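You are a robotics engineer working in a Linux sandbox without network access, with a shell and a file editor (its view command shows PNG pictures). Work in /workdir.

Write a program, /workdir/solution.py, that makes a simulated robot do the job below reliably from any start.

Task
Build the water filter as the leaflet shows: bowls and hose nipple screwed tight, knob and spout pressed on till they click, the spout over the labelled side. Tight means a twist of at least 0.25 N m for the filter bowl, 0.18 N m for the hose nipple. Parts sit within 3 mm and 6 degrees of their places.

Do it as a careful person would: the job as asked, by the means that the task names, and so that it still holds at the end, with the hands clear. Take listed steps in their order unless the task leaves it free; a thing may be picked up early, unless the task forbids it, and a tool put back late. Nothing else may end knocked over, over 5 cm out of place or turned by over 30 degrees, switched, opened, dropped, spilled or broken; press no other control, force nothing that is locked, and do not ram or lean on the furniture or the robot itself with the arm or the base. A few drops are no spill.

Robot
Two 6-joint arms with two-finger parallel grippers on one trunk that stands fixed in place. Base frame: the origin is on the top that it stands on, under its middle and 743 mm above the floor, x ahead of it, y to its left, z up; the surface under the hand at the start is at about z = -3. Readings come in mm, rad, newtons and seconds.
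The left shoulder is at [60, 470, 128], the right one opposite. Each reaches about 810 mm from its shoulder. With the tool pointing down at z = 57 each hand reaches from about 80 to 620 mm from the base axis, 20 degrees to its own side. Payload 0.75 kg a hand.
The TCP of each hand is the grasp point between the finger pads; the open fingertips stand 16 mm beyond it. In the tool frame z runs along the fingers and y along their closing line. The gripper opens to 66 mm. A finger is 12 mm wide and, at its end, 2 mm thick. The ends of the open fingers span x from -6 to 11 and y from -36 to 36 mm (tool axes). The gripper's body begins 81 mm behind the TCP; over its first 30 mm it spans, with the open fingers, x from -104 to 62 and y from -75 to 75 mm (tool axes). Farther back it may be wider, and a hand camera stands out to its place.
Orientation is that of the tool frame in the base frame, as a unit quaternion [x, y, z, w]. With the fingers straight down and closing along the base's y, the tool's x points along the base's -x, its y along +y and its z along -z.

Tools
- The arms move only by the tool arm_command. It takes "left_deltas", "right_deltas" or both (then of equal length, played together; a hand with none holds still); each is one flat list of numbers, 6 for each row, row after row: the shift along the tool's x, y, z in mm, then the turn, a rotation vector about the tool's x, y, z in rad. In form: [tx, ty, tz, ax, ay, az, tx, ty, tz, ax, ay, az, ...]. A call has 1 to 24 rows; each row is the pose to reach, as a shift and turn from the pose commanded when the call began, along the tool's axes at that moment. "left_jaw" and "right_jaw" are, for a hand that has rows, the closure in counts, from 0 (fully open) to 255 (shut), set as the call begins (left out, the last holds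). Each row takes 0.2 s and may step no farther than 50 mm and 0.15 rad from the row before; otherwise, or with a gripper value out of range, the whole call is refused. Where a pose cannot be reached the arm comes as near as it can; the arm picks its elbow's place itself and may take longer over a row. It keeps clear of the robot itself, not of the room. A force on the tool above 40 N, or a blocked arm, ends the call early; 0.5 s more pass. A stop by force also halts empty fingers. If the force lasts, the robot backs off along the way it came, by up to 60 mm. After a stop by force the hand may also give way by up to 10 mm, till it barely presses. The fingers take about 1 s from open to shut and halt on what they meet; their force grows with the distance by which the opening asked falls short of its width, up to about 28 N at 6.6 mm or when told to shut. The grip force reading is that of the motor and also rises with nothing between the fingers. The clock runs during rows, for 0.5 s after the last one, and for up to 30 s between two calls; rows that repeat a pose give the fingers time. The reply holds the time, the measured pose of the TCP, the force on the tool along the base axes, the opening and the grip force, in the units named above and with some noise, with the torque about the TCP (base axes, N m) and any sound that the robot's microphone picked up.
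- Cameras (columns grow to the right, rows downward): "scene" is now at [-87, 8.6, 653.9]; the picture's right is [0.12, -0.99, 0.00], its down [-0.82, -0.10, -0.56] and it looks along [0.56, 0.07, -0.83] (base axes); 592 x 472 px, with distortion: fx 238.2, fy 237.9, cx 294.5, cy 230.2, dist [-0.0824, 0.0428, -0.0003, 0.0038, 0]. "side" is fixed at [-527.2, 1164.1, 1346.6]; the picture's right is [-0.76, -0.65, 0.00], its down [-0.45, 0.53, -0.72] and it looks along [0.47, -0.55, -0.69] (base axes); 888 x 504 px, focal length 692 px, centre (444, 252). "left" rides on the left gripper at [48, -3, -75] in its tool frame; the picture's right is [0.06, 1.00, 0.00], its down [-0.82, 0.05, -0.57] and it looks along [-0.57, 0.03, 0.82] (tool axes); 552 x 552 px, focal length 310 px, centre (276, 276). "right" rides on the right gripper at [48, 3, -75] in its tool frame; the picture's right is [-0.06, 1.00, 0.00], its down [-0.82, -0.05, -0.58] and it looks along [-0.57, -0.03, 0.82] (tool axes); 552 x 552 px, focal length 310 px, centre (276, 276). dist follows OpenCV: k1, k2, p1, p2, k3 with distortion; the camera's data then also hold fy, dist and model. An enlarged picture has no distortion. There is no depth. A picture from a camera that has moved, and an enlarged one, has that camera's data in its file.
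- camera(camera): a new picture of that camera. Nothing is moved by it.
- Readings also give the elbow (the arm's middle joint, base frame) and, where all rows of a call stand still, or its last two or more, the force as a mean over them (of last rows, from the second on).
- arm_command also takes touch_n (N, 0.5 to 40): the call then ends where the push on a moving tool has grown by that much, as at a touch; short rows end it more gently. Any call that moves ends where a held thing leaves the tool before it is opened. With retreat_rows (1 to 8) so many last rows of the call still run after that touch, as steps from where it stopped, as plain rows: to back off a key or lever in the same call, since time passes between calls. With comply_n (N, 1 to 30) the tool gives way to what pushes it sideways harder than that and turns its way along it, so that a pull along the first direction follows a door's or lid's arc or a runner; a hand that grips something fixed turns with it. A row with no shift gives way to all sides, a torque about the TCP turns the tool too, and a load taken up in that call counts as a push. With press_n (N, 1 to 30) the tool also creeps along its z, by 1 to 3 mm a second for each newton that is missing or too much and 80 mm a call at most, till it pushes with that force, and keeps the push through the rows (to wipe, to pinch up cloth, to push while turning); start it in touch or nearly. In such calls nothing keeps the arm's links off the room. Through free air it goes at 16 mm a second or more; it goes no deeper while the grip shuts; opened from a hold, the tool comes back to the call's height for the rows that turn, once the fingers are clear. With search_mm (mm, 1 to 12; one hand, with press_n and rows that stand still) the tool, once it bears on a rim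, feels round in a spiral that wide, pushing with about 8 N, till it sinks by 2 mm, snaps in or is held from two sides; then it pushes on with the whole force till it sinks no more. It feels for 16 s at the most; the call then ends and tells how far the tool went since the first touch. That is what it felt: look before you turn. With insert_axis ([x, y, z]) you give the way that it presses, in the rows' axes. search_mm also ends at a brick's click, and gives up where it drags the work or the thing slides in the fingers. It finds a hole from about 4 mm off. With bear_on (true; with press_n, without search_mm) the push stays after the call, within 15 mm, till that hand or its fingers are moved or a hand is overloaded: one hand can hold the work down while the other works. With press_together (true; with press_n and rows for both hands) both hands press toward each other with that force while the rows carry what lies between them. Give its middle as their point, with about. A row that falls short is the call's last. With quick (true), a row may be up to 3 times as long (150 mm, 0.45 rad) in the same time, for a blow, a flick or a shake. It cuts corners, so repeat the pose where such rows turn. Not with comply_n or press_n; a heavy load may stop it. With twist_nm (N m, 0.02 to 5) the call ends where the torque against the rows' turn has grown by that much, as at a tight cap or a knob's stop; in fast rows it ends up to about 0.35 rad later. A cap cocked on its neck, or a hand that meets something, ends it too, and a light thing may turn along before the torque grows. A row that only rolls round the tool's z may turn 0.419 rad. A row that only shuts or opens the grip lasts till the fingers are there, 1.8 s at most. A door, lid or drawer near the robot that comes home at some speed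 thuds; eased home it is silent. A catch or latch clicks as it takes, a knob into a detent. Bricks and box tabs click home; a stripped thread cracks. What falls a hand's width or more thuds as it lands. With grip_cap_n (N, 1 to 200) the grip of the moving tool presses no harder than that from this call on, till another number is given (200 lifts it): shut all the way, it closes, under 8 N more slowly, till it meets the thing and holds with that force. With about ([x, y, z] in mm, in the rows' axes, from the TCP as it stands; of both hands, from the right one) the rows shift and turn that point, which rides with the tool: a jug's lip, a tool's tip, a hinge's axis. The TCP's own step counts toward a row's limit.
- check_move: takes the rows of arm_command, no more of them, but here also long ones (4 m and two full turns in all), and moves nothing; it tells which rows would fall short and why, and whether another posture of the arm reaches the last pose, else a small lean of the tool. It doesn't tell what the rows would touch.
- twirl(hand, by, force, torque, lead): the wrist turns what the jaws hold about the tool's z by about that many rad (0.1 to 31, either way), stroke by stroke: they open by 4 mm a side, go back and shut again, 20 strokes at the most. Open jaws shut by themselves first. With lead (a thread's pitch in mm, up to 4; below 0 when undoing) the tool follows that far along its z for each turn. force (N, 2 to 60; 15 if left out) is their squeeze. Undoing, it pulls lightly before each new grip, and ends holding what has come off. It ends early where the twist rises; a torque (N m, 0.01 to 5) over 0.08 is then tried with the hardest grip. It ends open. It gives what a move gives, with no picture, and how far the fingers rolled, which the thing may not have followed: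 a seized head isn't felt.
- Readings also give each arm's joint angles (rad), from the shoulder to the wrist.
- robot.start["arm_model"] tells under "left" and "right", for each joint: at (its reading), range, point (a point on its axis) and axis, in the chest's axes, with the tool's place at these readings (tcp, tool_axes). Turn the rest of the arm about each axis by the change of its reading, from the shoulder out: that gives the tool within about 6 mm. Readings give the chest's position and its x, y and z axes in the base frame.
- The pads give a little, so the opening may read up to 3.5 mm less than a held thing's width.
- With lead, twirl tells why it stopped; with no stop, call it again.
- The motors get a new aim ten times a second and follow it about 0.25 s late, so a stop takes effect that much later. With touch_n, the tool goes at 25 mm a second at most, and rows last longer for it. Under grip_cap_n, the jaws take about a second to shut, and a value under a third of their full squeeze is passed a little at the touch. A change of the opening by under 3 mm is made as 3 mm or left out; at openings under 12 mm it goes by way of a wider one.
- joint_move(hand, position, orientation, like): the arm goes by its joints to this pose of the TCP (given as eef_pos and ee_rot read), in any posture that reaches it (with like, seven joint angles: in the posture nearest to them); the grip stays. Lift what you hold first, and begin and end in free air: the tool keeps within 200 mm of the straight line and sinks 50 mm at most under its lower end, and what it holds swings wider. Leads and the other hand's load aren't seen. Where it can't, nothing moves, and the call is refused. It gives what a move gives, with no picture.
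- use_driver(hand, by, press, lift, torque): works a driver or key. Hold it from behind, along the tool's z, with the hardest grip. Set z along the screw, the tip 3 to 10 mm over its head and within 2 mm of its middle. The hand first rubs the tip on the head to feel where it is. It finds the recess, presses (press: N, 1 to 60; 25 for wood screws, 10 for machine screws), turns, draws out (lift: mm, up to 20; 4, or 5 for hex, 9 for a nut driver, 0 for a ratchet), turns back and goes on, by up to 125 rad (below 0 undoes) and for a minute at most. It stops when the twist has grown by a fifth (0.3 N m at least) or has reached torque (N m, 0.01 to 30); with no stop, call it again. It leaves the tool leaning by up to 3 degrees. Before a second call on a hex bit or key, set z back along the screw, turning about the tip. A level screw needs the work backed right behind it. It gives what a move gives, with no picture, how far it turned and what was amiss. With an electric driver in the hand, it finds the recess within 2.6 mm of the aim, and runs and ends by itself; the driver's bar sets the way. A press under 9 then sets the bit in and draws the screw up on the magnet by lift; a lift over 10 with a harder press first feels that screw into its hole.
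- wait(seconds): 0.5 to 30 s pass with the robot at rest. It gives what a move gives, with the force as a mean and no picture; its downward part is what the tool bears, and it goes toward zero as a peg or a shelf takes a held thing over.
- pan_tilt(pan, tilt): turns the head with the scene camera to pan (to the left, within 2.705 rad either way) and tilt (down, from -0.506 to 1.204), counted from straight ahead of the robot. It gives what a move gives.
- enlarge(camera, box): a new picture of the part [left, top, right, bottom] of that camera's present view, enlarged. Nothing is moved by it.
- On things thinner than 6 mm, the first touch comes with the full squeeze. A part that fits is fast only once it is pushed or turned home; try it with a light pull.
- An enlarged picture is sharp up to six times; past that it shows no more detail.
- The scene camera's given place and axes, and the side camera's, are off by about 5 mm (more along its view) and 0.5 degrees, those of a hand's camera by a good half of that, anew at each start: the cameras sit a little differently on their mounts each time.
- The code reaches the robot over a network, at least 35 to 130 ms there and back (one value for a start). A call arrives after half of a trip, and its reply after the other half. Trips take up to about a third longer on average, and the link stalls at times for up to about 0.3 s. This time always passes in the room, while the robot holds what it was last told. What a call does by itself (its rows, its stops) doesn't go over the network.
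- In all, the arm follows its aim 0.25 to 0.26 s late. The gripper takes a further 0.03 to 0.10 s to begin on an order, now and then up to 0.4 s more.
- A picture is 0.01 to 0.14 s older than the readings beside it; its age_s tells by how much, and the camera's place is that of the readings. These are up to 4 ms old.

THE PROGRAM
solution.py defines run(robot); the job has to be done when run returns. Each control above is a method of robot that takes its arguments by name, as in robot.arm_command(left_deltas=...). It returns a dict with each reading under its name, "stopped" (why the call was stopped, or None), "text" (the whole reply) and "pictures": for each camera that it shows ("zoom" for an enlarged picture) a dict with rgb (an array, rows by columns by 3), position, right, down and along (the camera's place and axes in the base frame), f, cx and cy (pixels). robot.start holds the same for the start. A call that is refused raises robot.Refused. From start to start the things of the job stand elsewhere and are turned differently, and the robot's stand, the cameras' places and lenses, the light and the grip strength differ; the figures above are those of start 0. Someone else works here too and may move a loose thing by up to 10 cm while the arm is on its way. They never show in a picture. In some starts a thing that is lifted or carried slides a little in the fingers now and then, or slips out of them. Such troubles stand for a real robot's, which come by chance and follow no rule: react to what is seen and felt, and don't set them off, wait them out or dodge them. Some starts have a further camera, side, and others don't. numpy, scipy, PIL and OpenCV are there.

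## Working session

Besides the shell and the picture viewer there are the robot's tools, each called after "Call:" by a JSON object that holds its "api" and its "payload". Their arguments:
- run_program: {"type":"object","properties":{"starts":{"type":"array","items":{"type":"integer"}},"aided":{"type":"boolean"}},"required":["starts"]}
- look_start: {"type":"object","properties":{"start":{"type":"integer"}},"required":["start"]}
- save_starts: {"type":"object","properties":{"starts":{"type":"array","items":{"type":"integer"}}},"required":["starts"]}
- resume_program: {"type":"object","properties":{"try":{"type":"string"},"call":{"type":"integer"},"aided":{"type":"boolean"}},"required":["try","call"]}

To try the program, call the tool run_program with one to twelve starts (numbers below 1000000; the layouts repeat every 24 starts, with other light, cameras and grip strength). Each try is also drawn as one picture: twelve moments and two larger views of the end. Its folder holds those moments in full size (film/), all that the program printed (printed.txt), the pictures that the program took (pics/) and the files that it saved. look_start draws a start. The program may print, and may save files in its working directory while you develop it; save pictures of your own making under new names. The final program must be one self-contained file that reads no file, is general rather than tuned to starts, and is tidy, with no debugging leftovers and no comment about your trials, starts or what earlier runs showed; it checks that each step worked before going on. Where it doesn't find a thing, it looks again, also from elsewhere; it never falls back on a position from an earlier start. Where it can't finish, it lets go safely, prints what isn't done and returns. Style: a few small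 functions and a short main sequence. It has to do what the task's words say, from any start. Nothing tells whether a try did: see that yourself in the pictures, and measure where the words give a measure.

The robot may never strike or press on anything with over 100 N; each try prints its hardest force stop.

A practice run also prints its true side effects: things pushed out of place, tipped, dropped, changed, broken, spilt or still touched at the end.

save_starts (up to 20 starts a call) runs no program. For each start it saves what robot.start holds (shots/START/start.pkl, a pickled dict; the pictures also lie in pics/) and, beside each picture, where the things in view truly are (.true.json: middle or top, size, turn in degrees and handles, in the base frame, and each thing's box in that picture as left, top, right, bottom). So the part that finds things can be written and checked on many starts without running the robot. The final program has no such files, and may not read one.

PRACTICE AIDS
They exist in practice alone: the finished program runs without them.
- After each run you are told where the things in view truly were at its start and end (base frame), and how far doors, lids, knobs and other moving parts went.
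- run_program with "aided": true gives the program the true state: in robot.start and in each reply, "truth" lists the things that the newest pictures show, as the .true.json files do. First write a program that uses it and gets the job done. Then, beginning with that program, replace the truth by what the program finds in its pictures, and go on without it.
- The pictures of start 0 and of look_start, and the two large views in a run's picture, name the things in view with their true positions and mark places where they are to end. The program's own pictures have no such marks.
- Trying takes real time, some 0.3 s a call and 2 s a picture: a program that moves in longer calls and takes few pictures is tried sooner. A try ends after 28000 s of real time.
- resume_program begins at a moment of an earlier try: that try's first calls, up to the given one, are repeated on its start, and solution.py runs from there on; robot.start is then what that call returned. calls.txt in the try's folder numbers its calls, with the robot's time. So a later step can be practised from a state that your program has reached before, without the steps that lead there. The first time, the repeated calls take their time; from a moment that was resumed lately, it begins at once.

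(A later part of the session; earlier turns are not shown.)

```bash
cd /workdir && cat src/g_job.py
```

```text
# ------------------------------------------------------------------ the steps

STEPS = ([('sieve', INLET), ('nipple', INLET)] + [('seal', socket) for socket in SOCKETS]
         + [(f'{filling} cartridge', socket) for filling, socket in zip(('sediment', 'carbon', 'clay'), SOCKETS)]
         + [(name, socket) for name in ('plug', 'bowl') for socket in SOCKETS] + [('knob', STEM), ('spout', OUTLET)])
THREADS = {'nipple': (2.0, 0.18), 'bowl': (3.0, 0.25)}  # the pitch, and the twist in N m that counts as tight
WRIST_DRAG = 0.13  # what the wrist's own friction adds to the twist that is read
TWIST_NOISE = 0.03
BETWEEN_ARMS = np.array([150, 0, 0])


def target(job, part, place, height):
    """The part's pose at a height over its place; a plug goes by the cartridge under it."""
    pose = job.on_head(*place, height) @ spin(Z, np.pi)
    if part.name == 'plug':
        tops = [origin(other.pose @ shift(z=100 * job.scale)) for other in job.parts
                if other.kind.form == 'cartridge' and other.fitted]
        pose[:2, 3] = min(tops, key=lambda top: norm(top - origin(pose)))[:2]
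    return pose


def proud(job, part, place):
    """How far the part stands above its seat; infinite if it is beside it or crooked."""
    offset = job.middle(part) - origin(target(job, part, place, part.kind.seat + part.kind.height / 2))
    straight = lean(part.pose) < (15 if part.kind.height < 25 else 6) * DEG
    return offset[2] if straight and norm(offset[:2]) < 3.5 else np.inf


def entered(job, part, place):
    return proud(job, part, place) < (part.kind.mouth - part.kind.seat) * job.scale


def move(job, part, goal, depth):
    """Takes the part to a pose; gives the arm that still holds it there."""
    arm = grasp(job, part, goal)
    lift(job, arm)
    put(job, arm, goal, depth)
    return arm


def detours(job, part, goal):
    """Moves that make a part easier to fit: it is handed across by way of the table, or a neighbour goes aside."""
    for mover in job.parts:
        if mover.lost or mover.fitted or mover.name == 'spout':
            continue
        start, away = mover.pose, origin(mover.pose - part.pose)
        if mover is not part and (norm(away) > 45 + 0.8 * mover.kind.height or job.over_head(start)):
            continue
        for spot in free_spots(job, mover, BETWEEN_ARMS if mover is part else origin(start) + 150 * unit(away)):
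            cost = 3 + plan(job, mover, start, spot)[0]
            if np.isfinite(cost):
                mover.pose = spot
                rest = plan(job, part, part.pose, goal)[0]
                mover.pose = start
                yield cost + (rest if mover is part else min(rest, norm(away))), mover, spot


def choose(job, loose, place):
    """The loose part to use next; where that makes it much easier, something is first moved on the table."""
    goal = target(job, loose[0], place, loose[0].kind.rest)
    for _ in range(4):
        ways = [(plan(job, part, part.pose, goal)[0], part, None) for part in loose]
        if min(way[0] for way in ways) > 7:
            ways += [way for part in loose for way in detours(job, part, goal)]
        cost, part, spot = min(ways, key=lambda way: way[0])
        if not np.isfinite(cost):
            break
        if spot is None:
            return part
        let_go(job, move(job, part, spot, 0))
    raise Trouble(f'no {loose[0].name} is within reach')


def bring(job, name, place):
    """Sets a part of this name in its place, unless one stands there already."""
    loose = [part for part in job.parts if part.name == name and not part.fitted and not part.lost]
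    if not loose:
        raise Trouble(f'no {name} is in sight')
    for part in loose:
        if entered(job, part, place):
            return part
    part = choose(job, [part for part in loose if job.over_head(part.pose)] or loose, place)
    kind = part.kind
    arm = move(job, part, target(job, part, place, kind.rest), (kind.mouth - kind.rest) * job.scale)
    if name != 'spout':
        let_go(job, arm)
        inspect(job, arm, part, place, 2 if name == 'seal' else kind.rest)
    return part


def inspect(job, arm, part, place, height):
    """Measures a part that should stand at this height in its place; in doubt, also from other sides."""
    track_head(job)
    for width, least in ((1, 0.48 * part.kind.usual), (2, 0.4 * part.kind.usual), (5, SEEN)):
        part.pose = target(job, part, place, height)
        if width > 1:
            arm = turn_to(job, job.middle(part), 150, 260) or arm
        if examine(job, arm, part, width * PLACED, least) and entered(job, part, place):
            return
    raise Trouble(f'the {part.name} is not in its place')


def best_hand(job, tools, opening, part):
    """The arm and the tool pose, out of several, that are easiest to come to."""
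    stations = np.stack([tools, tools @ shift(z=-HOVER)], 1)
    costs = np.array([strain(arm, stations, opening, job.solids(part)) for arm in job.arms]) - 10 * lean(tools)
    if not np.isfinite(costs).any():
        raise Trouble(f'no hand gets to the {part.name}')
    side, pick = np.unravel_index(costs.argmin(), costs.shape)
    return job.arms[side], tools[pick]


def tamp(job, part, place):
    """Pats a seal flat with both fingertips, where it stands highest and opposite."""
    opening = 57.5 * job.scale
    high = np.arctan2(part.pose[1, 2], part.pose[0, 2]) + np.pi / 2
    over = (shift(*origin(job.on_head(*place, 20))) @ spin(Z, high + np.array([0, np.pi, 0.3, np.pi + 0.3]))[:, None]
            @ spin(Y, np.pi - np.array([0, 0.3, -0.3])) @ shift(-3.5, 0, -17)).reshape(-1, 4, 4)
    arm, tool = best_hand(job, over, opening, part)
    approach(job, arm, tool, opening)
    arm.glide(tool)
    arm.settle(tool, PINCH, 0.6)
    arm.glide(shift(z=-16.5 * job.scale) @ tool, 4, free=False)
    arm.push(arm.angles(shift(z=-16.5 * job.scale) @ tool), 4)
    arm.opening -= 6
    arm.glide(tool, 6, free=False)
    arm.glide(tool @ shift(z=-HOVER))
    inspect(job, arm, part, place, part.kind.seat)


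def wind_back(job, arm, part, offset, squeeze):
    """Grips a part from above with the wrist wound back, and its axis so far along the tool's x."""
    grip = shift(*origin(part.pose @ shift(z=part.kind.floor * job.scale))) @ spin(Y, np.pi) @ shift(z=-17)
    tool = arm.tool(np.r_[arm.angles(arm.eased(grip))[:5], -2.85]) @ shift(-offset)
    above = arm.eased(shift(z=24) @ tool)
    arm.opening = jaw_room(job, part)
    if norm(arm.miss(above, np.zeros(3))) < 10 and lean(inv(above) @ arm.pose) < 0.04:
        arm.roll(-2.85 - arm.q[5])
    else:
        job.go(arm, arm.within_reach(arm.eased(shift(z=6) @ above)))
    arm.settle(above, PINCH, 2, 3)
    close_on(job, arm, part, tool, squeeze)


def unhand(job, arm, part):
    arm.grip(jaw_room(job, part))
    arm.glide(arm.eased(shift(z=24) @ arm.pose), 10)


def run_down(job, arm, part):
    """Spins a part down its thread with a light grip, stroke by stroke, until it resists."""
    for _ in range(5):
        wind_back(job, arm, part, 0, 16)
        q = arm.q
        arm.push(q, 4)
        resists = any(arm.roll(2.85, 0.12, twist_nm=0.12) or arm.twist > WRIST_DRAG + 0.12
                      or not in_grip(job, arm, part) for _ in range(2))
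        part.pose = shift(z=(q - arm.q)[5] / (2 * np.pi) * THREADS[part.name][0]) @ part.pose
        unhand(job, arm, part)
        if resists:
            return


def tighten(job, arm, part):
    """Turns a part on in small steps with a firm grip; tells the twist that it surely took."""
    wind_back(job, arm, part, PINCH[0], 30)
    axis, twists, twist = arm.aim @ shift(PINCH[0]), [0], 0
    for angle in np.arange(0.05, 1, 0.05):
        if arm.send([axis @ spin(Z, angle) @ shift(-PINCH[0])] * 3) or not in_grip(job, arm, part):
            break
        twists = sorted([*twists, arm.twist - WRIST_DRAG])
        twist = max(twists[-2] - TWIST_NOISE, twists[-1] - 4 * TWIST_NOISE)
        if twist > 1.45 * THREADS[part.name][1]:
            break
    unhand(job, arm, part)
    return twist


def screw(job, part, place):
    arm, twist = job.nearest_arm(origin(part.pose)), 0
    for _ in range(4):
        if twist < 0.08:
            run_down(job, arm, part)
            inspect(job, arm, part, place, part.kind.seat)
        twist = tighten(job, arm, part)
        inspect(job, arm, part, place, part.kind.seat)
        if twist > THREADS[part.name][1]:
            return
    raise Trouble(f'the {part.name} does not get tight')


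def press_home(job, arm, most):
    """Presses straight down ever harder, up to so many N or until something clicks."""
    start = arm.pose
    for force in range(6, most + 1, 4):
        against_drift = shift(*-np.clip(1.5 * arm.miss(start, PINCH)[:2], -4, 4))
        if job.link.clicked or arm.push(arm.angles(against_drift @ start), force) or arm.force > 35:
            return


def press(job, part, place, most):
    """Presses on the middle of a part's top with the fingertips, or with their corners if the hand has to lean."""
    top, opening = part.pose @ shift(z=part.kind.height * job.scale), 0.4 * part.kind.waist
    tips = spin(Y, np.pi - np.array([0, 0.15, 0.3])) @ shift([-3.5, -9.5, -11], 0, -17)
    tools = shift(*origin(top)) @ HEADINGS[:, None] @ tips
    arm, tool = best_hand(job, tools.reshape(-1, 4, 4), opening, part)
    approach(job, arm, tool, opening)
    arm.glide(shift(z=5) @ tool)
    arm.settle(shift(z=5) @ tool, PINCH, 1.0)
    arm.glide(tool, 3, free=False)
    press_home(job, arm, most)
    back_off(arm)
    inspect(job, arm, part, place, part.kind.seat)


def press_spout(job, part, place):
    """Turns the spout over the labelled side and presses it down; the fingers may first slide to its collar."""
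    def askew():
        return to_vector(inv(target(job, part, place, 0)) @ part.pose) * [0, 0, 0, 1, 1, 1]

    arm = job.nearest_arm(origin(part.pose))
    if not job.link.clicked:
        arm = next((arm for arm in job.arms if arm.part is part), None) or grasp(job, part, part.pose)
        check_hold(job, arm)
        if norm(askew()) > 2 * DEG:
            arm.glide(part.pose @ to_pose(-askew()) @ inv(arm.held), free=False)
        for _ in range(3):
            press_home(job, arm, 58)
        let_go(job, arm)
    inspect(job, arm, part, place, part.kind.seat)
    if norm(askew()) > 6 * DEG:
        raise Trouble('the spout does not point over the labelled side')


def fasten(job, part, place):
    """Gets a part that stands in its place all the way home."""
    if part.name in THREADS:
        screw(job, part, place)
    elif part.name == 'spout':
        press_spout(job, part, place)
    elif part.name == 'knob':
        press(job, part, place, 58)
    elif part.name == 'seal':
        for _ in range(3):
            if proud(job, part, place) + 30 * lean(part.pose) > 1.3:
                tamp(job, part, place)
    elif proud(job, part, place) > 1.5:
        press(job, part, place, part.kind.force + 6)
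    if part.name in ('knob', 'spout') and not job.link.clicked:
        raise Trouble(f'the {part.name} did not click')
    if proud(job, part, place) > 3:
        raise Trouble(f'the {part.name} is not all the way home')
    part.fitted = True


def reassess(job):
    """Frees the hands and sees how things stand: a lost part may still be on the head, and a toppled one may roll."""
    clear_hands(job)
    track_head(job)
    for part in job.parts:
        if not part.lost:
            part.lost = part.toppled
        elif part.pose is not None and job.over_head(part.pose):
            examine(job, job.nearest_arm(origin(part.pose)), part, 2 * PLACED)
    take_stock(job, table_views(job), thorough=True)
    seek_lost(job)


def fit(job, name, place):
    """One step of the leaflet."""
    if job.setbacks:
        reassess(job)
    else:
        job.link.clicked = False
    fasten(job, bring(job, name, place), place)


def persist(job, step, *arguments):
    """Tries a step a few times; tells whether it worked. A fit that breaks down is a setback like any other."""
    for attempt in range(6):
        job.setbacks = attempt
        try:
            step(job, *arguments)
            return True
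        except (Trouble, ValueError, IndexError, cv2.error) as trouble:
            print(f'Setback: {trouble}.')
    return False


def run(robot):
    job, steps = Job(robot), list(STEPS)
    if persist(job, get_bearings):
        while steps and persist(job, fit, *steps[0]):
            steps.pop(0)
        if not persist(job, clear_hands):
            print('The hands are not clear.')
    print('Not fitted: ' + ', '.join(name for name, _ in steps) if steps else 'The filter is built.')
```

```bash
cd /workdir && cat src/e_world.py
```

```text
# ------------------------------------------------------------------ what is where

TABLE_LEVEL = -4  # in the work's axes, by definition; calibration finds how high the arms and cameras stand
TABLE_GRID = np.mgrid[40:580:3.0, -640:700:3.0, 0:1].reshape(3, -1).T
HEADINGS = spin(Z, np.arange(36) * 10 * DEG)
SEEN = 0.17  # the least score of a thing that is looked at closely


@dataclass(eq=False)
class Part:
    name: str
    kind: Kind
    pose: np.ndarray = None  # where it was last seen
    last_known: np.ndarray = None  # where it surely was
    lost: bool = True
    fitted: bool = False

    @property
    def toppled(self):
        return lean(self.pose) > 0.4


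class Job:
    """The robot, the head and the parts."""

    def __init__(self, robot):
        self.link = Link(robot)
        self.arms = self.link.arms
        self.parts = [Part(name, kind) for name, kind in KINDS.items() for _ in range(kind.count)]
        self.scene = self.scene_pose = self.head = self.rack = self.stand = self.leaflet = None
        self.scale, self.setbacks = 0.96, 0

    @property
    def table(self):
        return self.head[2, 3] - HEAD_HEIGHT * self.scale

    def shape(self, form, colour=''):
        return Shape(PIECES[form], colour, self.scale)

    def on_head(self, x, y, z=0.0):
        return self.head @ shift(*self.scale * np.array([x, y, z]))

    def middle(self, part):
        return origin(part.pose @ shift(z=part.kind.height * self.scale / 2))

    def nearest_arm(self, point):
        return min(self.arms, key=lambda arm: norm(origin(arm.shoulder) - point))

    def overlook(self, point, radius, masked=True):
        """A view from the robot's head of what lies round a point, without what the arms cover."""
        view = View(self.scene.shoot(self.scene_pose, point, radius), self.scene_pose)
        for arm in self.arms if masked else ():
            for corners in arm.hulls():
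                view.mask(corners)
        return view

    def balls(self, part):
        """Balls that fill a part, in its own axes."""
        kind = part.kind
        if kind.form == 'spout':
            balls = np.array([(*point, 7) for point in SPOUT_LINE[::3]] + [(0, 0, 7, 7), (0, 0, 28, 16)])
        else:
            size = min(kind.height, kind.radius) / 2
            balls = np.array([(*(kind.radius - size) * spoke[:2], z, size) for spoke in circle(8)
                              for z in np.linspace(size, kind.height - size, int(kind.height / 25) + 2)])
        return balls * self.scale

    def rests(self, part):
        """The poses in which a toppled part may lie with its middle over the origin."""
        middle = shift(z=part.kind.height * self.scale / 2)
        return [heading @ shift(*-origin(rest @ middle)[:2], (self.scale - 1) * rest[2, 3]) @ rest
                for rest in FALLEN[part.kind.form] for heading in HEADINGS]

    def blockers(self, part):
        """What may hide some of a part."""
        near = [other for other in self.parts if other is not part and other.pose is not None
                and norm(origin(other.pose - part.pose)[:2]) < 130]
        things = [('head', self.head), ('boss', self.stand)] + [(other.kind.form, other.pose) for other in near]
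        return [(self.shape(form), pose) for form, pose in things if pose is not None]

    def plate(self):
        return Solid(self.on_head(-5.6, -5.5), 0, -60, 0, (63.5 * self.scale, 223 * self.scale))

    def over_head(self, pose):
        return self.plate().distance(origin(pose) * [1, 1, 0]) < 0

    def fixtures(self):
        """The leaflet, the far end of the work space, the robot's own fixed parts, the head and the holders."""
        s = self.scale
        solids = [self.leaflet, Solid(shift(890), 0, -50, 900, (200, 1500)),
                  Solid(np.eye(4), 55, -20, 70), Solid(spin(Y, -0.2), 40, 0, 700), self.plate()]
        posts = [(place, 39, 13.75) for place in SOCKETS] + [(place, 7.5, 20) for place in SOCKETS]
        posts += [(INLET, 11, 20), (OUTLET, 14, 18.5), (STEM, 11.5, 7), (STEM, 4, 21.6)]
        solids += [Solid(self.on_head(*place), radius * s, 0, top * s) for place, radius, top in posts]
        for arm in self.arms:
            solids += [Solid(arm.shoulder, 88, -130, 45), Solid(arm.shoulder, 104, -130, -114),
                       Solid(arm.shoulder @ shift(-55), 0, -140, -126, (170, 112))]
        if self.rack is not None:
            solids += [Solid(self.rack @ shift(y=y * s), 0, -20, 0, (120 * s, 3)) for y in (-19, 19)]
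            solids += [Solid(self.rack, 0, -20, -10 * s, (122 * s, 38 * s))]
        if self.stand is not None:
            solids += [Solid(self.stand, 0, -25, -6 * s, (38 * s, 38 * s)), Solid(self.stand, 20 * s, -25, 16 * s)]
        return solids

    def clutter(self, but=None):
        solids = self.fixtures()
        for part in self.parts:
            if part is but or part.pose is None:
                continue
            if part.kind.form == 'spout':
                s = self.scale
                solids += [Solid(part.pose, 13 * s, 0, 42 * s), Solid(part.pose, 7, 0, 150 * s),
                           Solid(part.pose @ shift(32 * s), 7, 123 * s, 178 * s, (32 * s, 0))]
            else:
                solids.append(Solid(part.pose, part.kind.radius * self.scale, 0, part.kind.height * self.scale))
        return solids

    def solids(self, but=None):
        return self.clutter(but) + [Solid(shift(z=self.table), 0, -200, 0, (2000, 2000))]

    def go(self, arm, q, berth=BERTH):
        """Brings an arm, with the part that it holds, to joint angles; the other arm makes way first."""
        for other in self.arms:
            if other is not arm and q is not Arm.PARKED:
                self.park(other)
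        load, up = NO_LOAD, None
        if arm.part is not None:
            balls = self.balls(arm.part)
            load, up = np.c_[apply(arm.held, balls[:, :3]), balls[:, 3]], arm.held[:3, 2]
        arm.travel(*route(arm, q, self.solids(arm.part), max(arm.gap, arm.opening), load, up, berth))

    def park(self, arm):
        if not arm.parked:
            self.go(arm, Arm.PARKED)


def sighting(views, shape, pose, spread, frame=None):
    """The score of a pose, in the view that shows it best, once it is fitted to the views; and that pose."""
    pose, share = refine(views, shape, pose, np.array(spread), frame)
    return share * max(match(view, shape, pose[None], 0.7)[0] for view in views), pose


def table_views(job):
    return [job.overlook(np.array([x, y, 40.0]), 235) for x in (190, 420) for y in (490, 180, -130, -440)]


def white_balance(job, views):
    """The gains that bring the head's plate to one light grey."""
    spots = np.array([origin(job.on_head(x, y)) for x in (-45, 45) for y in (-150, -50, 50, 150, 205)])
    colours = np.vstack([view.read(view.rgb, view.project(spots[view.shows(spots)])) for view in views])
    return np.float32(210 / np.median(colours, 0))


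def to_level(view, pose, height):
    """How much larger a thing seen at a pose must be if it stands level at this height, and its pose there."""
    eye = origin(view.pose)
    stretch = (eye[2] - height) / (eye[2] - pose[2, 3])
    return stretch, shift(*eye + stretch * (origin(pose) - eye)) @ spin(Z, np.arctan2(pose[1, 0], pose[0, 0]))


def find_head(job):
    """Finds the head by its three blue sockets and ties the work's axes to it; its scale is a first guess."""
    views, socket = table_views(job), job.shape('socket', 'blue')
    rings = apart([ring for view in views for ring in search(view, socket, shift(z=34), TABLE_GRID, 5)], 50)[:6]
    if len(rings) < 3:
        raise Trouble('the filter head is not in sight')
    a, b, c = min(itertools.permutations([origin(pose) for _, pose in rings], 3),
                  key=lambda row: norm(row[0] + row[2] - 2 * row[1]) + abs(norm(row[0] - row[2]) - 194) / 2)
    job.scale = norm(a - c) / 202
    near = [view for view in views if view.shows(b)]
    guesses = shift(*b) @ spin(Z, np.arctan2(a[1] - c[1], a[0] - c[0]) + np.array([-0.5, 0.5]) * np.pi)
    spread = np.array([5, 5, 8, 0.01, 0.01, 0.03])
    fits = [refine(near, job.shape('head'), guess, spread, reaches=(5, 3, 2, 1)) for guess in guesses]
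    share, pose = best((share, pose) for pose, share in fits)
    if share < 0.5:
        raise Trouble('the filter head is not in sight')
    stretch, foot = to_level(near[0], shift(z=-HEAD_HEIGHT * job.scale) @ pose, TABLE_LEVEL)
    job.scale *= stretch
    job.head = foot @ shift(z=HEAD_HEIGHT * job.scale)
    job.scene.gain = white_balance(job, near)


def find_leaflet(job):
    """The room that the leaflet takes up; if it can't be made out, all that is behind the parts stands for it."""
    view, shape = job.overlook(origin(job.on_head(300, 0, 100)), 650), Shape(PIECES['leaflet'])
    grid = np.mgrid[405:720:9.0, -405:585:9.0, -90:61:15.0].reshape(3, -1).T
    spread = np.array([10, 10, 10, 0.005, 0.01, 0.04])
    found = [entry for turn in spin(Z, np.arange(-24, 25, 4) * DEG) for entry in search(view, shape, turn, grid, 3, 6)]
    for _, pose in apart(found)[:3]:
        score, pose = sighting([view], shape, hunt([view], shape, pose, spread, pose, 5), spread)
        if score > 0.55:
            size, pose = to_level(view, pose, job.table)
            return Solid(pose @ LEAFLET_LEAN @ shift(154 * size), 10, -150, 10, (154 * size, 215 * size))
    farthest = max([job.head[0, 3] + 150] + [part.pose[0, 3] for part in job.parts if part.pose is not None])
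    return Solid(shift(farthest + 40, 0, job.table) @ LEAFLET_LEAN, 0, -150, 0, (340, 900))


def track_head(job):
    """The head stands loose: finds how it has slid, and takes what stands on it along."""
    view, shape = job.overlook(origin(job.head), 250), job.shape('head')
    view.blockers = [(job.shape(part.kind.form), part.pose) for part in job.parts if part.pose is not None]
    spread = np.array([4, 4, 0, 0, 0, 0.02])
    score, head = sighting([view], shape, job.head, spread)
    for width in (1, 3, 8):
        if score < 0.5:
            guess = hunt([view], job.shape('head', 'blue'), job.head, width * spread, job.head, 2 + 2 * width)
            score, head = best([(score, head), sighting([view], shape, guess, spread)])
    slide = head @ inv(job.head) if score > SEEN else np.eye(4)
    for part in job.parts:
        if part.pose is not None and job.over_head(part.pose) and all(part is not arm.part for arm in job.arms):
            part.pose = slide @ part.pose
    job.head = slide @ job.head
    return slide


def in_stand(job, views):
    """Scores and poses of what looks like the spout in its stand; the arc tells it from the empty stand."""
    post, stand, arc = job.shape('post'), job.shape('stand'), job.shape('arc')
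    rest = shift(z=job.table + STAND_HEIGHT * job.scale)
    spread = np.array([2, 2, 0, 0.002, 0.002, 0.1])
    around = 60 * circle(12) + np.outer(np.arange(12) % 2, [0, 0, 170])
    for _, pose in apart([found for view in views for found in search(view, post, rest, TABLE_GRID, 3)])[:8]:
        _, view = best((view.shows(origin(pose) + around).sum(), view) for view in views)
        _, pose = best((match(view, stand, turned[None], 3)[0], turned) for turned in pose @ HEADINGS)
        score, pose = sighting([view], stand, hunt([view], stand, pose, spread, pose, 3), spread)
        if match(view, arc, (pose @ SPOUT_LEAN)[None], 1)[0] > 0.3:
            yield score, pose


def standing(job, views, kind):
    """Scores and poses of what looks like a part of this kind, upright on the table or in its holder."""
    if kind.form == 'spout':
        yield from in_stand(job, views)
        return
    shape = job.shape(kind.form, kind.colour)
    for view, height in itertools.product(views, (0, RACK_HEIGHT) if kind.form == 'seal' else (0,)):
        for _, pose in search(view, shape, shift(z=job.table + height * job.scale), TABLE_GRID, kind.count + 2):
            score, pose = sighting([view], shape, pose, [3, 3, 0.05, 0.001, 0.001, 0])
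            racked = job.rack is None or (abs(origin(inv(job.rack) @ pose)) < [125, 40, 10]).all()
            yield score * (1.2 if height and racked else 1), pose


def plausible(job, view, part, pose):
    """Whether both ends show and the part is in no other thing; a tall one mustn't be end-on or lean on nothing."""
    balls = job.balls(part)
    gap = min((solid.distance(apply(pose, balls[:, :3])) - balls[:, 3]).min() for solid in job.clutter(part))
    ends = origin(pose @ shift(z=np.array([0.1, 0.9]) * part.kind.height * job.scale))
    end_on = abs(unit(ends[0] - origin(view.pose)) @ pose[:3, 2]) > 0.95
    unpropped = gap > 12 and 0.2 < lean(pose) < 1.4
    return view.shows(ends).all() and gap > -14 and not (part.kind.height > 100 and (end_on or unpropped))


def fallen(job, views, part):
    """Scores and poses of what looks like the part, fallen on the table or the head; a top falls the farthest."""
    kind, spread = part.kind, np.array([3, 3, 0.7, 0.04, 0.04, 0.08])
    shape, middle = job.shape(kind.form, kind.colour), shift(z=kind.height * job.scale / 2)
    start, radius = (origin(job.head), 900) if part.last_known is None else (part.last_known, 150 + 130 * job.setbacks)
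    grid = TABLE_GRID[::2][norm((TABLE_GRID[::2] - start)[:, :2], axis=1) < radius] + [0, 0, job.table]
    grid[job.over_head(shift(*grid.T)), 2] += PLATE_HEIGHT * job.scale
    grid = grid[np.min([solid.distance(grid + [0, 0, 22]) for solid in job.clutter(part)], 0) > 0]
    found = [(score * (0.8 if (origin(pose @ middle) - start)[:2] @ pose[:2, 2] < 0 else 1), pose @ middle, view)
             for view, rest in itertools.product(views, [np.eye(4), *job.rests(part)])
             for score, pose in search(view, shape, rest, grid, 3, 3) if plausible(job, view, part, pose)]
    for _, centre, view in apart(found)[:10]:
        pose = centre @ inv(middle)
        frame = shift(*origin(pose))
        score, pose = sighting([view], shape, hunt([view], shape, pose, spread, frame, 3), spread, frame)
        yield score * plausible(job, view, part, pose), pose


def candidates(job, views, parts, thorough):
    """Relative scores, poses and the name for what looks like some like parts."""
    kind, lost = parts[0].kind, [part for part in parts if part.lost]
    found = [(score, pose) for score, pose in standing(job, views, kind) if job.plate().distance(origin(pose)) > 5]
    if thorough and lost and sum(score > 0.75 * kind.usual for score, _ in apart(found)) < len(parts):
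        found += fallen(job, views, lost[0])
    return [(score / kind.usual, pose, parts[0].name) for score, pose in found]


def take_stock(job, views, thorough=False):
    """Finds the loose parts in the views, if `thorough` also fallen ones; one that isn't seen keeps its place."""
    loose = [part for part in job.parts if part.lost
             or not job.over_head(part.pose) and any(view.shows(origin(part.pose)) for view in views)]
    seen = [candidate for _, like in itertools.groupby(loose, lambda part: part.name)
            for candidate in candidates(job, views, list(like), thorough)]
    for score, pose, name in apart(seen):
        like = [part for part in loose if part.name == name]
        if like and score > 0.52:
            part = min(like, key=lambda part: 40 if part.lost else norm(origin(part.pose - pose)))
            loose.remove(part)
            part.pose, part.lost = pose, False
            if name == 'spout' and lean(pose) < 0.1:
                job.stand, part.pose = pose, pose @ SPOUT_LEAN
    racked = [origin(part.pose) for part in job.parts if part.name == 'seal' and not part.lost
              and not job.over_head(part.pose) and part.pose[2, 3] > job.table + 8]
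    if len(racked) == 3:
        along = np.linalg.svd(racked - np.mean(racked, 0))[2][0]
        job.rack = shift(*np.mean(racked, 0)) @ spin(Z, np.arctan2(along[1], along[0]))


def lookouts(job, arm, points, near, far):
    """Many clear postures from which the hand's camera has one of the points in the free half of its picture."""
    yaw, tilt, roll, distance = RANDOM.uniform([-np.pi, 0, -np.pi, near], [np.pi, 0.7, np.pi, far], (1500, 4)).T
    q = arm.angles(shift(*RANDOM.choice(points, 1500).T) @ spin(Z, yaw) @ spin(Y, np.pi - tilt) @ spin(Z, roll)
                   @ shift(0.25 * distance - 48, 0, 75 - 0.97 * distance))
    q = q[reachable(q) & (q[:, 2] > 0.6) & (q[:, 4] > 0.6)]
    return q[clearances(arm, q, 66, job.solids()).min(1) > WIDE_BERTH]


def turn_to(job, point, near, far):
    """Brings a hand to where it sees a point from some clear side; gives its arm, if there is such a side."""
    arm = job.nearest_arm(point)
    postures = lookouts(job, arm, point[None], near, far)[:8]
    if not len(postures):
        return None
    arm.opening = 66
    job.go(arm, min(postures, key=lambda q: norm(q - arm.q)), WIDE_BERTH)
    return arm


def seek_lost(job):
    """While a part is lost, looks over the table with the hands' cameras."""
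    for x, y in itertools.product((450, 230), (-100, 100, 300, 500, -300, -500)):
        point = np.array([x, y, job.table + 60])
        arm = any(part.lost for part in job.parts) and turn_to(job, point, 250, 320)
        if arm:
            take_stock(job, [arm.look(point, 170, least=0.7)], thorough=job.setbacks > 0)


# ------------------------------------------------------------------ calibration

GAZES = [(0.12, 1.0), (-0.1, 1.05), (0.3, 0.9)]  # pan and tilt, one for each attempt
ERROR_SPREAD = np.r_[15, 15, 12, np.full(3, DEG),  # the shoulder's pose
                     np.array([1, 1, 1, 2.5, 2.5, 2.5]) * DEG,  # the joints' zeros
                     3, 3, 4, np.full(3, 0.4 * DEG)]  # the camera's mount


def telling_postures(arm, postures, count):
    """The postures that tell the most about the arm's errors, in a handy order."""
    def slope(q):
        def camera(errors):
            return (to_pose(errors[:6]) @ frames(q + errors[6:12])[2] @ arm.bracket @ to_pose(errors[12:]))
        undo = inv(camera(np.zeros(18)))
        return jacobian(lambda x: to_vector(undo @ camera(x * ERROR_SPREAD)) / np.repeat([0.3, 0.001], 3), np.zeros(18))

    slopes = slope(postures)
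    gains = np.swapaxes(slopes, 1, 2) @ slopes
    known, chosen = np.eye(18), []
    for _ in range(count):
        chosen.append(np.linalg.slogdet(known + gains)[1].argmax())
        known = known + gains[chosen[-1]]
    return sorted(postures[chosen], key=lambda q: q[5])


def measure_head(job, arm, doubt):
    """The edges of the head and of the fingers in one picture, for an arm whose errors are that much in doubt."""
    view = arm.look(origin(job.head), 1000, masked=False, least=0.7)
    q, tool = arm.angles(view.pose @ inv(arm.mount())), view.pose @ inv(arm.mount())
    head, found = job.shape('head', 'blue'), {}
    for name, shape, pose, spread, slack in (('fingers', fingers(66, 28), tool, np.repeat([3, 0.005], 3), 3),
                                             ('head', head, job.head, np.repeat([14, 0.05], 3), 12)):
        pose = hunt([view], shape, pose, spread * doubt, view.pose, slack * doubt)
        pose, share = refine([view], shape, pose, spread, view.pose, (3, 2, 1.2, 0.8))
        if share > 0.5:
            found[name] = find_edges(view, shape, pose, 0.6)
        arm.mask(view)
    view.layers.clear()
    return [(arm, q, name, edges, job.scale) for name, edges in found.items()]


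def adjust(job, records):
    """Solves for both arms' errors and for the scale, so that all recorded edges fit."""
    def adopt(x):
        job.arms[0].errors, job.arms[1].errors = x[:36].reshape(2, 18) * ERROR_SPREAD
        job.scale = records[0][4] + 0.015 * x[36]

    def misses(x):
        adopt(x)
        return np.concatenate([
            edges.misses(edges.view.pose @ inv(arm.mount())) / 0.8 if name == 'fingers' else
            edges.misses(edges.view.pose @ inv(arm.tool(q) @ arm.mount()) @ job.head
                         @ np.diag([job.scale / scale] * 3 + [1]))
            for arm, q, name, edges, scale in records])

    x = np.r_[job.arms[0].errors / ERROR_SPREAD, job.arms[1].errors / ERROR_SPREAD, (job.scale - records[0][4]) / 0.015]
    for outlier in (30, 3, 0.5):
        x = solve(misses, x, outlier, 2)
    return np.median(abs(misses(x)))


def calibrate(job):
    """Each hand looks at the head from several sides, which tells where its fingers and its camera truly are."""
    records = []
    for arm in job.arms:
        spots = np.array([origin(job.on_head(0, y)) for y in range(-100, 101, 25)])
        views = []
        for q in telling_postures(arm, lookouts(job, arm, spots, 180, 320), 8):
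            job.go(arm, q, WIDE_BERTH)
            found = measure_head(job, arm, 1 if len(views) < 3 else 0.4)
            views += [edges.view for _, _, name, edges, _ in found if name == 'head']
            records += found
            misfit = adjust(job, records) if records else np.inf
        if len(views) < 5 or misfit > 0.6:
            raise Trouble(f'the {arm.name} arm could not be calibrated on the head')
        arm.camera.gain = arm.camera.gain * white_balance(job, views[3:])
        job.park(arm)


def survey(job):
    """Corrects the scene camera's pose so that it sees the head where the arms have it, and finds the parts."""
    views = table_views(job)
    near = [view for view in views if view.shows(origin(job.head))]
    spread = np.array([10, 10, 15, 0.015, 0.015, 0.02])
    seen, _ = refine(near, job.shape('head'), job.head, spread, reaches=(5, 3, 2, 1, 1))
    job.scene_pose = job.head @ inv(seen) @ job.scene_pose
    for view in views:
        view.pose = job.scene_pose
    take_stock(job, views)
    job.leaflet = find_leaflet(job)


def get_bearings(job):
    """Finds the head, calibrates on it and finds the parts."""
    for arm in job.arms:
        arm.withdraw()
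    pan, tilt = GAZES[job.setbacks % len(GAZES)]
    job.link.call('pan_tilt', pan=pan, tilt=tilt)
    picture = job.link.call('camera', camera='scene')['pictures']['scene']
    job.scene, job.scene_pose = Camera(job.link, 'scene', picture), camera_pose(picture)
    find_head(job)
    survey(job)
    calibrate(job)
    survey(job)
    seek_lost(job)
```

```bash
cd /workdir && cat src/f_handle.py; cat src/c_parts.py
```

```text
# ------------------------------------------------------------------ taking and placing

HOVER = 50
TURNS = spin(Z, np.arange(24) * 15 * DEG)
# How far a part may be from where it is thought to be: a shift and a turn, along and about x, y and z.
STANDING = np.array([4, 4, 0.08, 0.001, 0.001, 0])
PLACED = np.array([1, 1, 3, 0.03, 0.03, 0])
HELD = np.array([0.1, 0.1, 0.1, 0.001, 0.003, 0])
SLIPPED = np.array([2, 0.3, 3, 0.02, 0.08, 0])


def holds(job, part):
    """The poses, in tool axes, in which a part may be held, and what each costs; setbacks vary the choice."""
    kind = part.kind
    sides = [-30.33, 30.33] if kind.form == 'seal' else [0]
    turns = np.r_[-135:-40:15, 45:140:15] * DEG if kind.form == 'spout' else [0]
    tilts = np.arange(-2.1, 2.15, 0.15) if part.toppled else np.arange(-0.6, 1.25, 0.15)
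    tilt, side, turn = np.array(list(itertools.product(tilts, sides, turns))).T
    height = kind.floor * job.scale + 4 * abs(np.cos(tilt)) + 5.1 * abs(np.sin(tilt))
    beyond = 2 * np.sign(tilt) * (kind.form == 'spout')
    held = inv(spin(Z, turn) @ shift(beyond, side * job.scale, height) @ spin(Y, np.pi - tilt) @ shift(*-PINCH))
    balls = job.balls(part)
    gaps = norm(apply(held, balls[:, :3])[:, :, None] - HAND_BALLS[:, :3], axis=3) - balls[:, 3:] - HAND_BALLS[:, 3]
    clear = gaps.min((1, 2)) > 7
    costs = 1.5 * abs(tilt - 0.1) + (3 * np.cos(turn) ** 2 if kind.form == 'spout' else 0)
    costs += 8 * np.maximum(abs(tilt) - 1.7, 0) + 0.4 * job.setbacks * RANDOM.random(len(costs))
    return held[clear], costs[clear]


def jaw_room(job, part):
    """The opening with which the fingers come to a part and leave it."""
    play = {'seal': 11, 'spout': 26}.get(part.name, 7 if part.toppled else 18)
    return min(part.kind.waist * job.scale + play, 66)


def easiest(job, arm, part, pose, held, height):
    """For each hold, the cost of the easiest way to take or leave the part at a pose, and how it is turned for that."""
    turns = TURNS[:1] if part.kind.form == 'spout' else TURNS
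    tools = pose @ turns @ inv(held)[:, None]
    stations = [tools @ shift(z=-back) for back in (0, HOVER / 2, HOVER)]
    stations += [shift(z=up) @ tools for up in (height / 2, height)]
    costs = strain(arm, np.stack(stations, 2).reshape(-1, 5, 4, 4), jaw_room(job, part), job.solids(part))
    costs = costs.reshape(len(held), -1)
    return costs.min(1), turns[costs.argmin(1)]


def rise(job, part, pose):
    """How far the part has to go up from a pose to be free."""
    if job.over_head(pose):
        return max(job.head[2, 3] + part.kind.top * job.scale - pose[2, 3], 0) + 14
    return 35


def plan(job, part, source, goal):
    """The cheapest way for one hand to move the part from one pose to another: cost, arm, hold and first turn."""
    held, costs = holds(job, part)
    plans = []
    for arm in job.arms:
        taking, turns = easiest(job, arm, part, source, held, rise(job, part, source))
        total = costs + taking
        if np.isfinite(total).any():
            total += easiest(job, arm, part, goal, held, rise(job, part, goal))[0]
        plans.append((total.min(), arm, held[total.argmin()], turns[total.argmin()]))
    return min(plans, key=lambda entry: entry[0])


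def free_spots(job, part, near):
    """A few poses on open table, the roomiest near a point first; a toppled part may also lie there."""
    grid = np.mgrid[90:480:15.0, -450:451:15.0, job.table + 5:job.table + 6].reshape(3, -1).T
    size = max(part.kind.radius, part.toppled * (part.kind.height / 2 - 10))
    room = np.min([solid.distance(grid) for solid in job.clutter(part)], 0) - size
    merits = np.minimum(room, 55) - 0.15 * norm((grid - near)[:, :2] * [0.4, 1], axis=1)
    spots = apart([(merit, shift(*spot[:2], job.table)) for merit, spot in zip(merits[room > 20], grid[room > 20])], 60)
    rests = job.rests(part)[:len(HEADINGS):6] if part.toppled else []
    return [pose for _, pose in spots[:6]] + [pose @ rest for _, pose in spots[:3] for rest in rests]


def close_ups(job, arm, part):
    middle, size = job.middle(part), job.scale * (part.kind.radius + 0.4 * part.kind.height) + 16
    views = [arm.look(middle, size)]
    if part.name == 'spout' or job.over_head(part.pose):
        views.append(job.overlook(middle, 1.4 * size, masked=part.name != 'spout'))
    for view in views:
        view.blockers = job.blockers(part)
    return views


def best_fit(job, part, views, doubt, frame):
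    """The score and pose of the part in the views, where its pose is known within `doubt` about `frame`."""
    shape = job.shape(part.kind.form, part.kind.colour)
    if part.toppled:
        doubt = doubt + [0, 0, 0.3, 0.01, 0.01, 0.02] * doubt[:1]
    elif part.name == 'spout':
        doubt = doubt + [0, 0, 0.3, 0.005, 0.005, 0.001] * doubt[:1]
    guesses = [part.pose, hunt(views, shape, part.pose, doubt, frame, max(doubt[0], 2))]
    return best(sighting(views, shape, guess, doubt, frame) for guess in guesses)


def best_turn(view, shape, poses, most):
    """Which of the poses fits the view best, and how it is turned for that, by up to so many degrees."""
    turns = np.arange(-most, most + 0.1, 0.5) * DEG
    scores = [match(view, shape, poses @ spin(Z, turn), 0.7) - min(0.25 * abs(turn), 0.08) for turn in turns]
    turned, pick = np.unravel_index(np.argmax(scores), np.shape(scores))
    return poses[pick], spin(Z, turns[turned])


def arc_fit(job, view, pose):
    """The spout's pose, turned as its arc shows; a lean about its collar is taken over only if it is marked."""
    pose = pose @ best_turn(view, job.shape('arc'), pose[None], 45)[1]
    sideways, onward = np.mgrid[-3:3.1:0.5, -5:5.1:1.0].reshape(2, -1) * DEG
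    leans = shift(z=30) @ spin(X, sideways) @ spin(Y, onward) @ shift(z=-30)
    leaning, turn = best_turn(view, job.shape('pipe'), pose @ leans, 12)
    return (leaning if lean(inv(pose) @ leaning) > 2.5 * DEG else pose) @ turn


def adopt_pose(job, part, pose, views):
    """Takes a fitted pose for the part's; over the head, the spout's heading goes by its arc."""
    part.pose, part.last_known = pose, origin(pose)
    if part.name == 'spout' and job.over_head(pose):
        part.pose = arc_fit(job, views[-1], pose)


def examine(job, arm, part, doubt, least=SEEN):
    """Measures the pose of a part that isn't carried; tells whether it is there, with at `least` that score."""
    views = close_ups(job, arm, part)
    score, pose = best_fit(job, part, views, doubt, shift(*origin(part.pose)))
    part.lost = score < least
    if not part.lost:
        adopt_pose(job, part, pose, views)
    return not part.lost


def check_place(job, arm, part, doubt):
    if not examine(job, arm, part, doubt):
        raise Trouble(f'the {part.name} is not where it was')


def in_grip(job, arm, part):
    waist = part.kind.waist * job.scale
    return abs(arm.gap + 1 - waist) < 2.3 + 0.05 * waist


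def check_grip(job, arm, part):
    if not in_grip(job, arm, part):
        raise Trouble(f'the {part.name} is not in the hand')


def swung_fit(job, part, views, pinch):
    """The score and pose of a part that may have swung or slid far between the fingers."""
    shape, found = job.shape(part.kind.form, part.kind.colour), []
    slides = shift(*np.mgrid[-15:16:1.5, 0:1, -27:28:1.5].reshape(3, -1))
    for swing in spin(Y, np.arange(-54, 55, 3) * DEG):
        poses = pinch @ swing @ slides @ inv(pinch) @ part.pose
        scores = sum(match(view, shape, poses, 1.5) for view in views)
        found.append((scores.max(), poses[scores.argmax()]))
    return best(sighting(views, shape, pose, SLIPPED, pinch) for _, pose in apart(found, 0)[:5])


def check_hold(job, arm):
    """Measures how the part sits in the hand; tells how far its foot has slipped."""
    part, before = arm.part, arm.held
    check_grip(job, arm, part)
    part.pose = arm.pose @ arm.held
    pinch = arm.pose @ shift(*PINCH) @ spin(Y, np.arctan2(arm.held[0, 2], arm.held[2, 2]))
    views = close_ups(job, arm, part)
    fits = [best_fit(job, part, views, doubt, pinch) for doubt in (HELD, SLIPPED)]
    if best(fits)[0] < 0.45:
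        fits.append(swung_fit(job, part, views, pinch))
    _, score, pose = best((weight * score, score, pose) for weight, (score, pose) in zip((1, 0.76, 0.6), fits))
    if score < SEEN:
        raise Trouble(f'the {part.name} has shifted in the hand')
    adopt_pose(job, part, pose, views)
    arm.held = inv(arm.pose) @ part.pose
    return norm(origin(arm.held - before))


def approach(job, arm, tool, opening):
    """Brings the empty hand to hover behind a pose."""
    arm.opening = opening
    job.go(arm, arm.within_reach(tool @ shift(z=-HOVER)))


def close_on(job, arm, part, tool, squeeze=200):
    """Slides the open fingers round a part and grips it."""
    arm.glide(tool, 8, free=False)
    if arm.miss(tool, PINCH) @ tool[:3, 2] < -7:
        raise Trouble(f'the fingers do not get round the {part.name}')
    arm.settle(tool, PINCH, 0.85, 1)
    arm.grip(0, squeeze)
    check_grip(job, arm, part)


def grasp(job, part, goal):
    """Takes hold of a part in the way that suits its goal; gives the arm."""
    cost, arm, held, turn = plan(job, part, part.pose, goal)
    if not np.isfinite(cost):
        raise Trouble(f'no hand gets to the {part.name}')
    hand, short = turn @ inv(held), shift(z=-min(part.kind.height - part.kind.floor + 8, 24))
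    approach(job, arm, part.pose @ hand, max(jaw_room(job, part), 40))
    check_place(job, arm, part, STANDING)
    arm.opening = jaw_room(job, part)
    arm.glide(part.pose @ hand @ short, 10)
    check_place(job, arm, part, STANDING / 2)
    tool = part.pose @ hand
    arm.settle(tool @ short, PINCH, 1.2, 2)
    close_on(job, arm, part, tool)
    examine(job, arm, part, STANDING / 4)
    part.lost = False  # the grip has told that it is there, even if the fingers hide it
    arm.part, arm.held, arm.source = part, inv(arm.pose) @ part.pose, part.pose
    return arm


def lift(job, arm):
    """Lifts the held part free; one that stands crooked in the head is first set upright."""
    pose = arm.pose @ arm.held
    if job.over_head(pose) and 0.07 < lean(pose) < 0.4:
        arm.glide(shift(z=4) @ righted(pose) @ inv(arm.held), 6, free=False)
    arm.glide(shift(z=rise(job, arm.part, arm.pose @ arm.held)) @ arm.pose, 10, free=False)


def carry(job, arm, goals):
    """Carries the held part to over the first goal that it can be put on; gives that, turned as suits the arm."""
    for goal in goals:
        height = rise(job, arm.part, goal)
        (cost,), (turn,) = easiest(job, arm, arm.part, goal, arm.held[None], height)
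        if np.isfinite(cost):
            job.go(arm, arm.angles(shift(z=height) @ goal @ turn @ inv(arm.held)))
            return goal @ turn
    raise Trouble(f'the {arm.part.name} cannot be put down as it is held')


def line_up(job, arm, goal, height):
    """Holds the part so high over its goal; gives the goal as it now is."""
    if job.over_head(goal):
        goal = track_head(job) @ goal
    tool = shift(z=height) @ goal @ inv(arm.held)
    arm.glide(tool, 12)
    arm.settle(tool, origin(arm.held), 0.7)
    return goal


def lower(arm, goal, height):
    """Lowers the held part onto a pose from so far above it, until it bears; tells how far above it stopped."""
    tip, seated = origin(arm.held), goal @ inv(arm.held)
    give = arm.pose[2, 3] - arm.tool(arm.q + sag(arm.q, 2.5) - sag(arm.q))[2, 3]
    for up in np.linspace(height, -0.5, int(height / 3) + 2)[1:]:
        arm.nudge(shift(z=up) @ seated, tip, free=False)
        if arm.miss(seated, tip)[2] > up + 1.2 + give:
            break
    return arm.miss(seated, tip)[2]


def insert(arm, goal, depth):
    """Lowers the held part from just above its mouth, pushing harder the deeper it gets; tells how far it is short."""
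    short = lower(arm, goal, depth + 3)
    for force in np.arange(4, arm.part.kind.force + 1, 4):
        if 0.8 < short < depth - force / 8:
            arm.push(arm.angles(shift(z=-min(short, 3)) @ arm.pose), force)
            short = arm.miss(goal @ inv(arm.held), origin(arm.held))[2]
    return short


def put(job, arm, goal, depth):
    """Carries the held part over its goal and brings it down; it has little play on the last `depth` of the way."""
    part, height = arm.part, rise(job, arm.part, goal)
    for _ in range(3):
        goal = carry(job, arm, [goal])
        if check_hold(job, arm) < 5:
            break
    for stop in (height - 6, depth + 12) if height > depth + 50 else ():
        goal = line_up(job, arm, goal, stop)
        check_hold(job, arm)
    for attempt in range(6):
        goal = line_up(job, arm, goal, depth + 3)
        if insert(arm, goal, depth) < max(2 + 0.3 * attempt, 0.55 * depth):
            part.pose = goal
            return
        arm.glide(shift(z=depth + 9) @ goal @ inv(arm.held), 6, free=False)
        check_hold(job, arm)
    raise Trouble(f'the {part.name} does not go in')


def back_off(arm):
    tool = arm.pose
    arm.glide(tool @ shift(z=-HOVER / 2), 10, free=False)
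    arm.opening = max(arm.opening, 40)
    arm.glide(tool @ shift(z=-HOVER))


def let_go(job, arm):
    arm.follow([arm.q], free=False)
    arm.part.pose = arm.pose @ arm.held
    arm.grip(jaw_room(job, arm.part))
    arm.part = None
    back_off(arm)


def put_back(job, arm):
    """Frees a hand of its part: that stays where it has gone into the head, and else goes back where it was."""
    part, pose = arm.part, arm.pose @ arm.held
    arm.grip(0)
    if arm.gap < 0.7:
        arm.part, part.pose, part.lost, part.last_known = None, None, True, origin(pose)
        return
    if not job.over_head(pose) or pose[2, 3] > job.on_head(0, 0, part.kind.mouth)[2, 3]:
        if job.over_head(pose):
            lift(job, arm)
        spots = [*arm.source @ TURNS[::3], *free_spots(job, part, origin(pose))]
        spot = carry(job, arm, sorted(spots, key=lambda spot: lean(spot) > 0.4))
        lower(arm, line_up(job, arm, spot, 25), 25)
    let_go(job, arm)


def clear_hands(job):
    """Empties both hands and parks them."""
    for arm in job.arms:
        if arm.part is not None:
            put_back(job, arm)
        if not arm.parked:
            arm.grip(max(arm.opening, arm.gap + 10))
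            job.park(arm)

# ------------------------------------------------------------------ the filter, at scale 1
# Head axes: the origin is in the floor of the middle socket, y points to the inlet, the labels lie toward -x.

HEAD_HEIGHT, PLATE_HEIGHT = 39.3, 38.6  # over the table
SOCKETS = [(0, 101), (0, 0), (0, -101)]
INLET, OUTLET, STEM = (-0.3, 184.1), (-37.3, -188.2), (26.5, -188.3)
SOCKET_RING = [(34, 0), (39, 0), (39, 13.75), (36, 13.75), (34, 11.5)]
SPIGOT = [(0, 0), (7.5, 0), (7.5, 13.6), (4.1, 19.8), (0, 19.8)]
SPOUT_COLLAR = [(12.6, 16), (12.6, 40), (10.6, 40.8), (4.9, 43.7)]
STAND_BOSS = [(0, -6), (19.2, -6), (19.2, 16)]
SPOUT_LINE = ([(0, 0, z) for z in np.linspace(48, 138, 25)]
              + [(32 - 32 * np.cos(a), 0, 141 + 32 * np.sin(a)) for a in np.linspace(0, np.pi, 26)]
              + [(64, 0, z) for z in np.linspace(137, 127, 4)])

SPOUT_LEAN = shift(-0.5) @ spin(Y, 0.03)  # in its stand
LEAFLET_LEAN = spin(Y, -60 * DEG)
RACK_HEIGHT, STAND_HEIGHT = 16.8, 20.0

PIECES = {
    'socket': [Lathe(SOCKET_RING), Lathe(SPIGOT)],
    'head': [Lathe(profile, (*place, 0)) for place in SOCKETS for profile in (SOCKET_RING, SPIGOT)]
    + [Lathe([(7.3, 0), (11.1, 0), (11.1, 19.9), (8.8, 19.9), (7.3, 18.4)], (*INLET, 0), False),
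       Block(rectangle(-68.84, 57.65, -228.4, 217.3, -2.27))]
    + [Block(rectangle(-64.08, -52.75, y - 31.14, y + 31.14, 0)) for _, y in SOCKETS[1:]],
    'sieve': [Lathe([(0, 14.7), (10.25, 14.7), (10.25, 17.9), (4.4, 17.9), (4.4, 28.4), (0, 28.4)])],
    'nipple': [Lathe([(0, 0), (16, 0), (16, 22.4), (13.8, 26.8), (5.6, 26.8), (5.6, 39.8), (4.9, 47), (0, 47)])],
    'seal': [Lathe([30.33, 0] + 2.15 * circle(12)[:, :2] + [0, 2.15])],
    'cartridge': [Lathe([(8.45, 0), (22.2, 0), (22.2, 106.2), (9.65, 106.2), (8.45, 104.6)])],
    'plug': [Lathe([(0, 0), (6.6, 0), (7.6, 2), (7.6, 10.5), (15.9, 10.5), (15.9, 13.7), (6.7, 13.7), (6.7, 26.4),
                    (0, 26.4)])],
    'bowl': [Lathe([(28, 0), (32.8, 0), (32.8, 18.6), (28, 18.6)]),
             Lathe([(0, 124.4), (21.05, 124.4), (21.05, 128.7), (19.9, 128.7), (19, 148.1), (0, 148.1)])],
    'knob': [Lathe([(0, 0), (16.2, 0), (16.2, 20.2), (14.5, 22.7), (0, 22.7)])],
    'spout': [Lathe([(0, 0), (5, 0), (6, 1.5), (6, 16), *SPOUT_COLLAR, (0, 43.7)]), Tube(SPOUT_LINE, 4.9)],
    'leaflet': [Block(apply(LEAFLET_LEAN, np.array(rectangle(0, 307, -215, 215, 0))))],
    'arc': [Tube(SPOUT_LINE[25:], 4.9)],
    'pipe': [Tube(SPOUT_LINE[15:], 4.9)],
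    'boss': [Lathe([*STAND_BOSS, (0, 16)])],
    'post': [Lathe([*STAND_BOSS, *SPOUT_COLLAR, (4.9, 100), (0, 100)])],
    'stand': [Lathe([*STAND_BOSS, *SPOUT_COLLAR, (0, 43.7)]), Block(rectangle(-37.5, 37.5, -37.5, 37.5, -6), spacing=3),
              Tube(apply(SPOUT_LEAN, np.array(SPOUT_LINE)), 4.9)],
}

FALLEN = {  # how a part that has fallen over lies or leans
    'sieve': [shift(z=6.3) @ spin(Y, 76 * DEG), shift(z=17.7) @ spin(Y, 119 * DEG)],
    'nipple': [shift(z=15.7) @ spin(Y, 90 * DEG)],
    'seal': [],
    'cartridge': [spin(Y, angle * DEG) @ shift(-22.2) for angle in (90, 72, 54, 36)],
    'plug': [shift(z=4.9) @ spin(Y, 48 * DEG), shift(z=20.9) @ spin(Y, 126 * DEG)],
    'bowl': [spin(Y, angle * DEG) @ shift(-33) for angle in (90, 72, 54, 36)],
    'knob': [shift(z=15.7) @ spin(Y, 90 * DEG)],
    'spout': [shift(z=14.9) @ spin(X, side * 93.3 * DEG) for side in (1, -1)],
}


@dataclass
class Kind:
    """A sort of part. Its own heights count from its foot; the last four are its foot's, in head axes."""
    form: str
    colour: str
    count: int
    usual: float  # the score of a clear sighting
    radius: float
    height: float
    waist: float  # the width that the fingers take
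    floor: float  # how far down the fingertips go
    force: float  # the most that it is pushed in with while it is held, in N
    top: float  # where it is clear of all that stands in its place
    mouth: float  # where it begins to go in
    rest: float  # where it is let go
    seat: float  # where it ends


KINDS = {
    'sieve': Kind('sieve', 'green', 1, 0.53, 10.4, 28.4, 9.2, 20.8, 8, 19.9, 19.9, 5.1, 5.1),
    'nipple': Kind('nipple', 'grey', 1, 0.52, 15.8, 47.2, 31.6, 10, 0, 33.4, 23, 17, 12.3),
    'seal': Kind('seal', 'red', 3, 0.63, 32.5, 4.3, 4.3, -1.8, 0, 19.8, 17, 17, -0.45),
    'sediment cartridge': Kind('cartridge', 'white', 1, 0.82, 22.3, 106.2, 44.6, 88, 8, 19.8, 19.8, -0.7, -0.7),
    'carbon cartridge': Kind('cartridge', 'black', 1, 0.82, 22.3, 106.2, 44.6, 88, 8, 19.8, 19.8, -0.7, -0.7),
    'clay cartridge': Kind('cartridge', 'orange', 1, 0.78, 22.3, 106.2, 44.6, 88, 8, 19.8, 19.8, -0.7, -0.7),
    'plug': Kind('plug', 'blue', 3, 0.62, 15.9, 26.4, 13.3, 17.3, 28, 105.5, 105.5, 94.8, 94.8),
    'bowl': Kind('bowl', 'white', 3, 0.8, 33.5, 148.7, 41, 133, 0, 121.4, 13.75, 10.3, 3.3),
    'knob': Kind('knob', 'blue', 1, 0.87, 15.9, 22.7, 31.8, 9, 12, 21.6, 21.6, 10.2, 9.2),
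    'spout': Kind('spout', '', 1, 0.5, 13, 178, 9.8, 45, 16, 18.5, 18.5, 4.5, 2.5),
}
```

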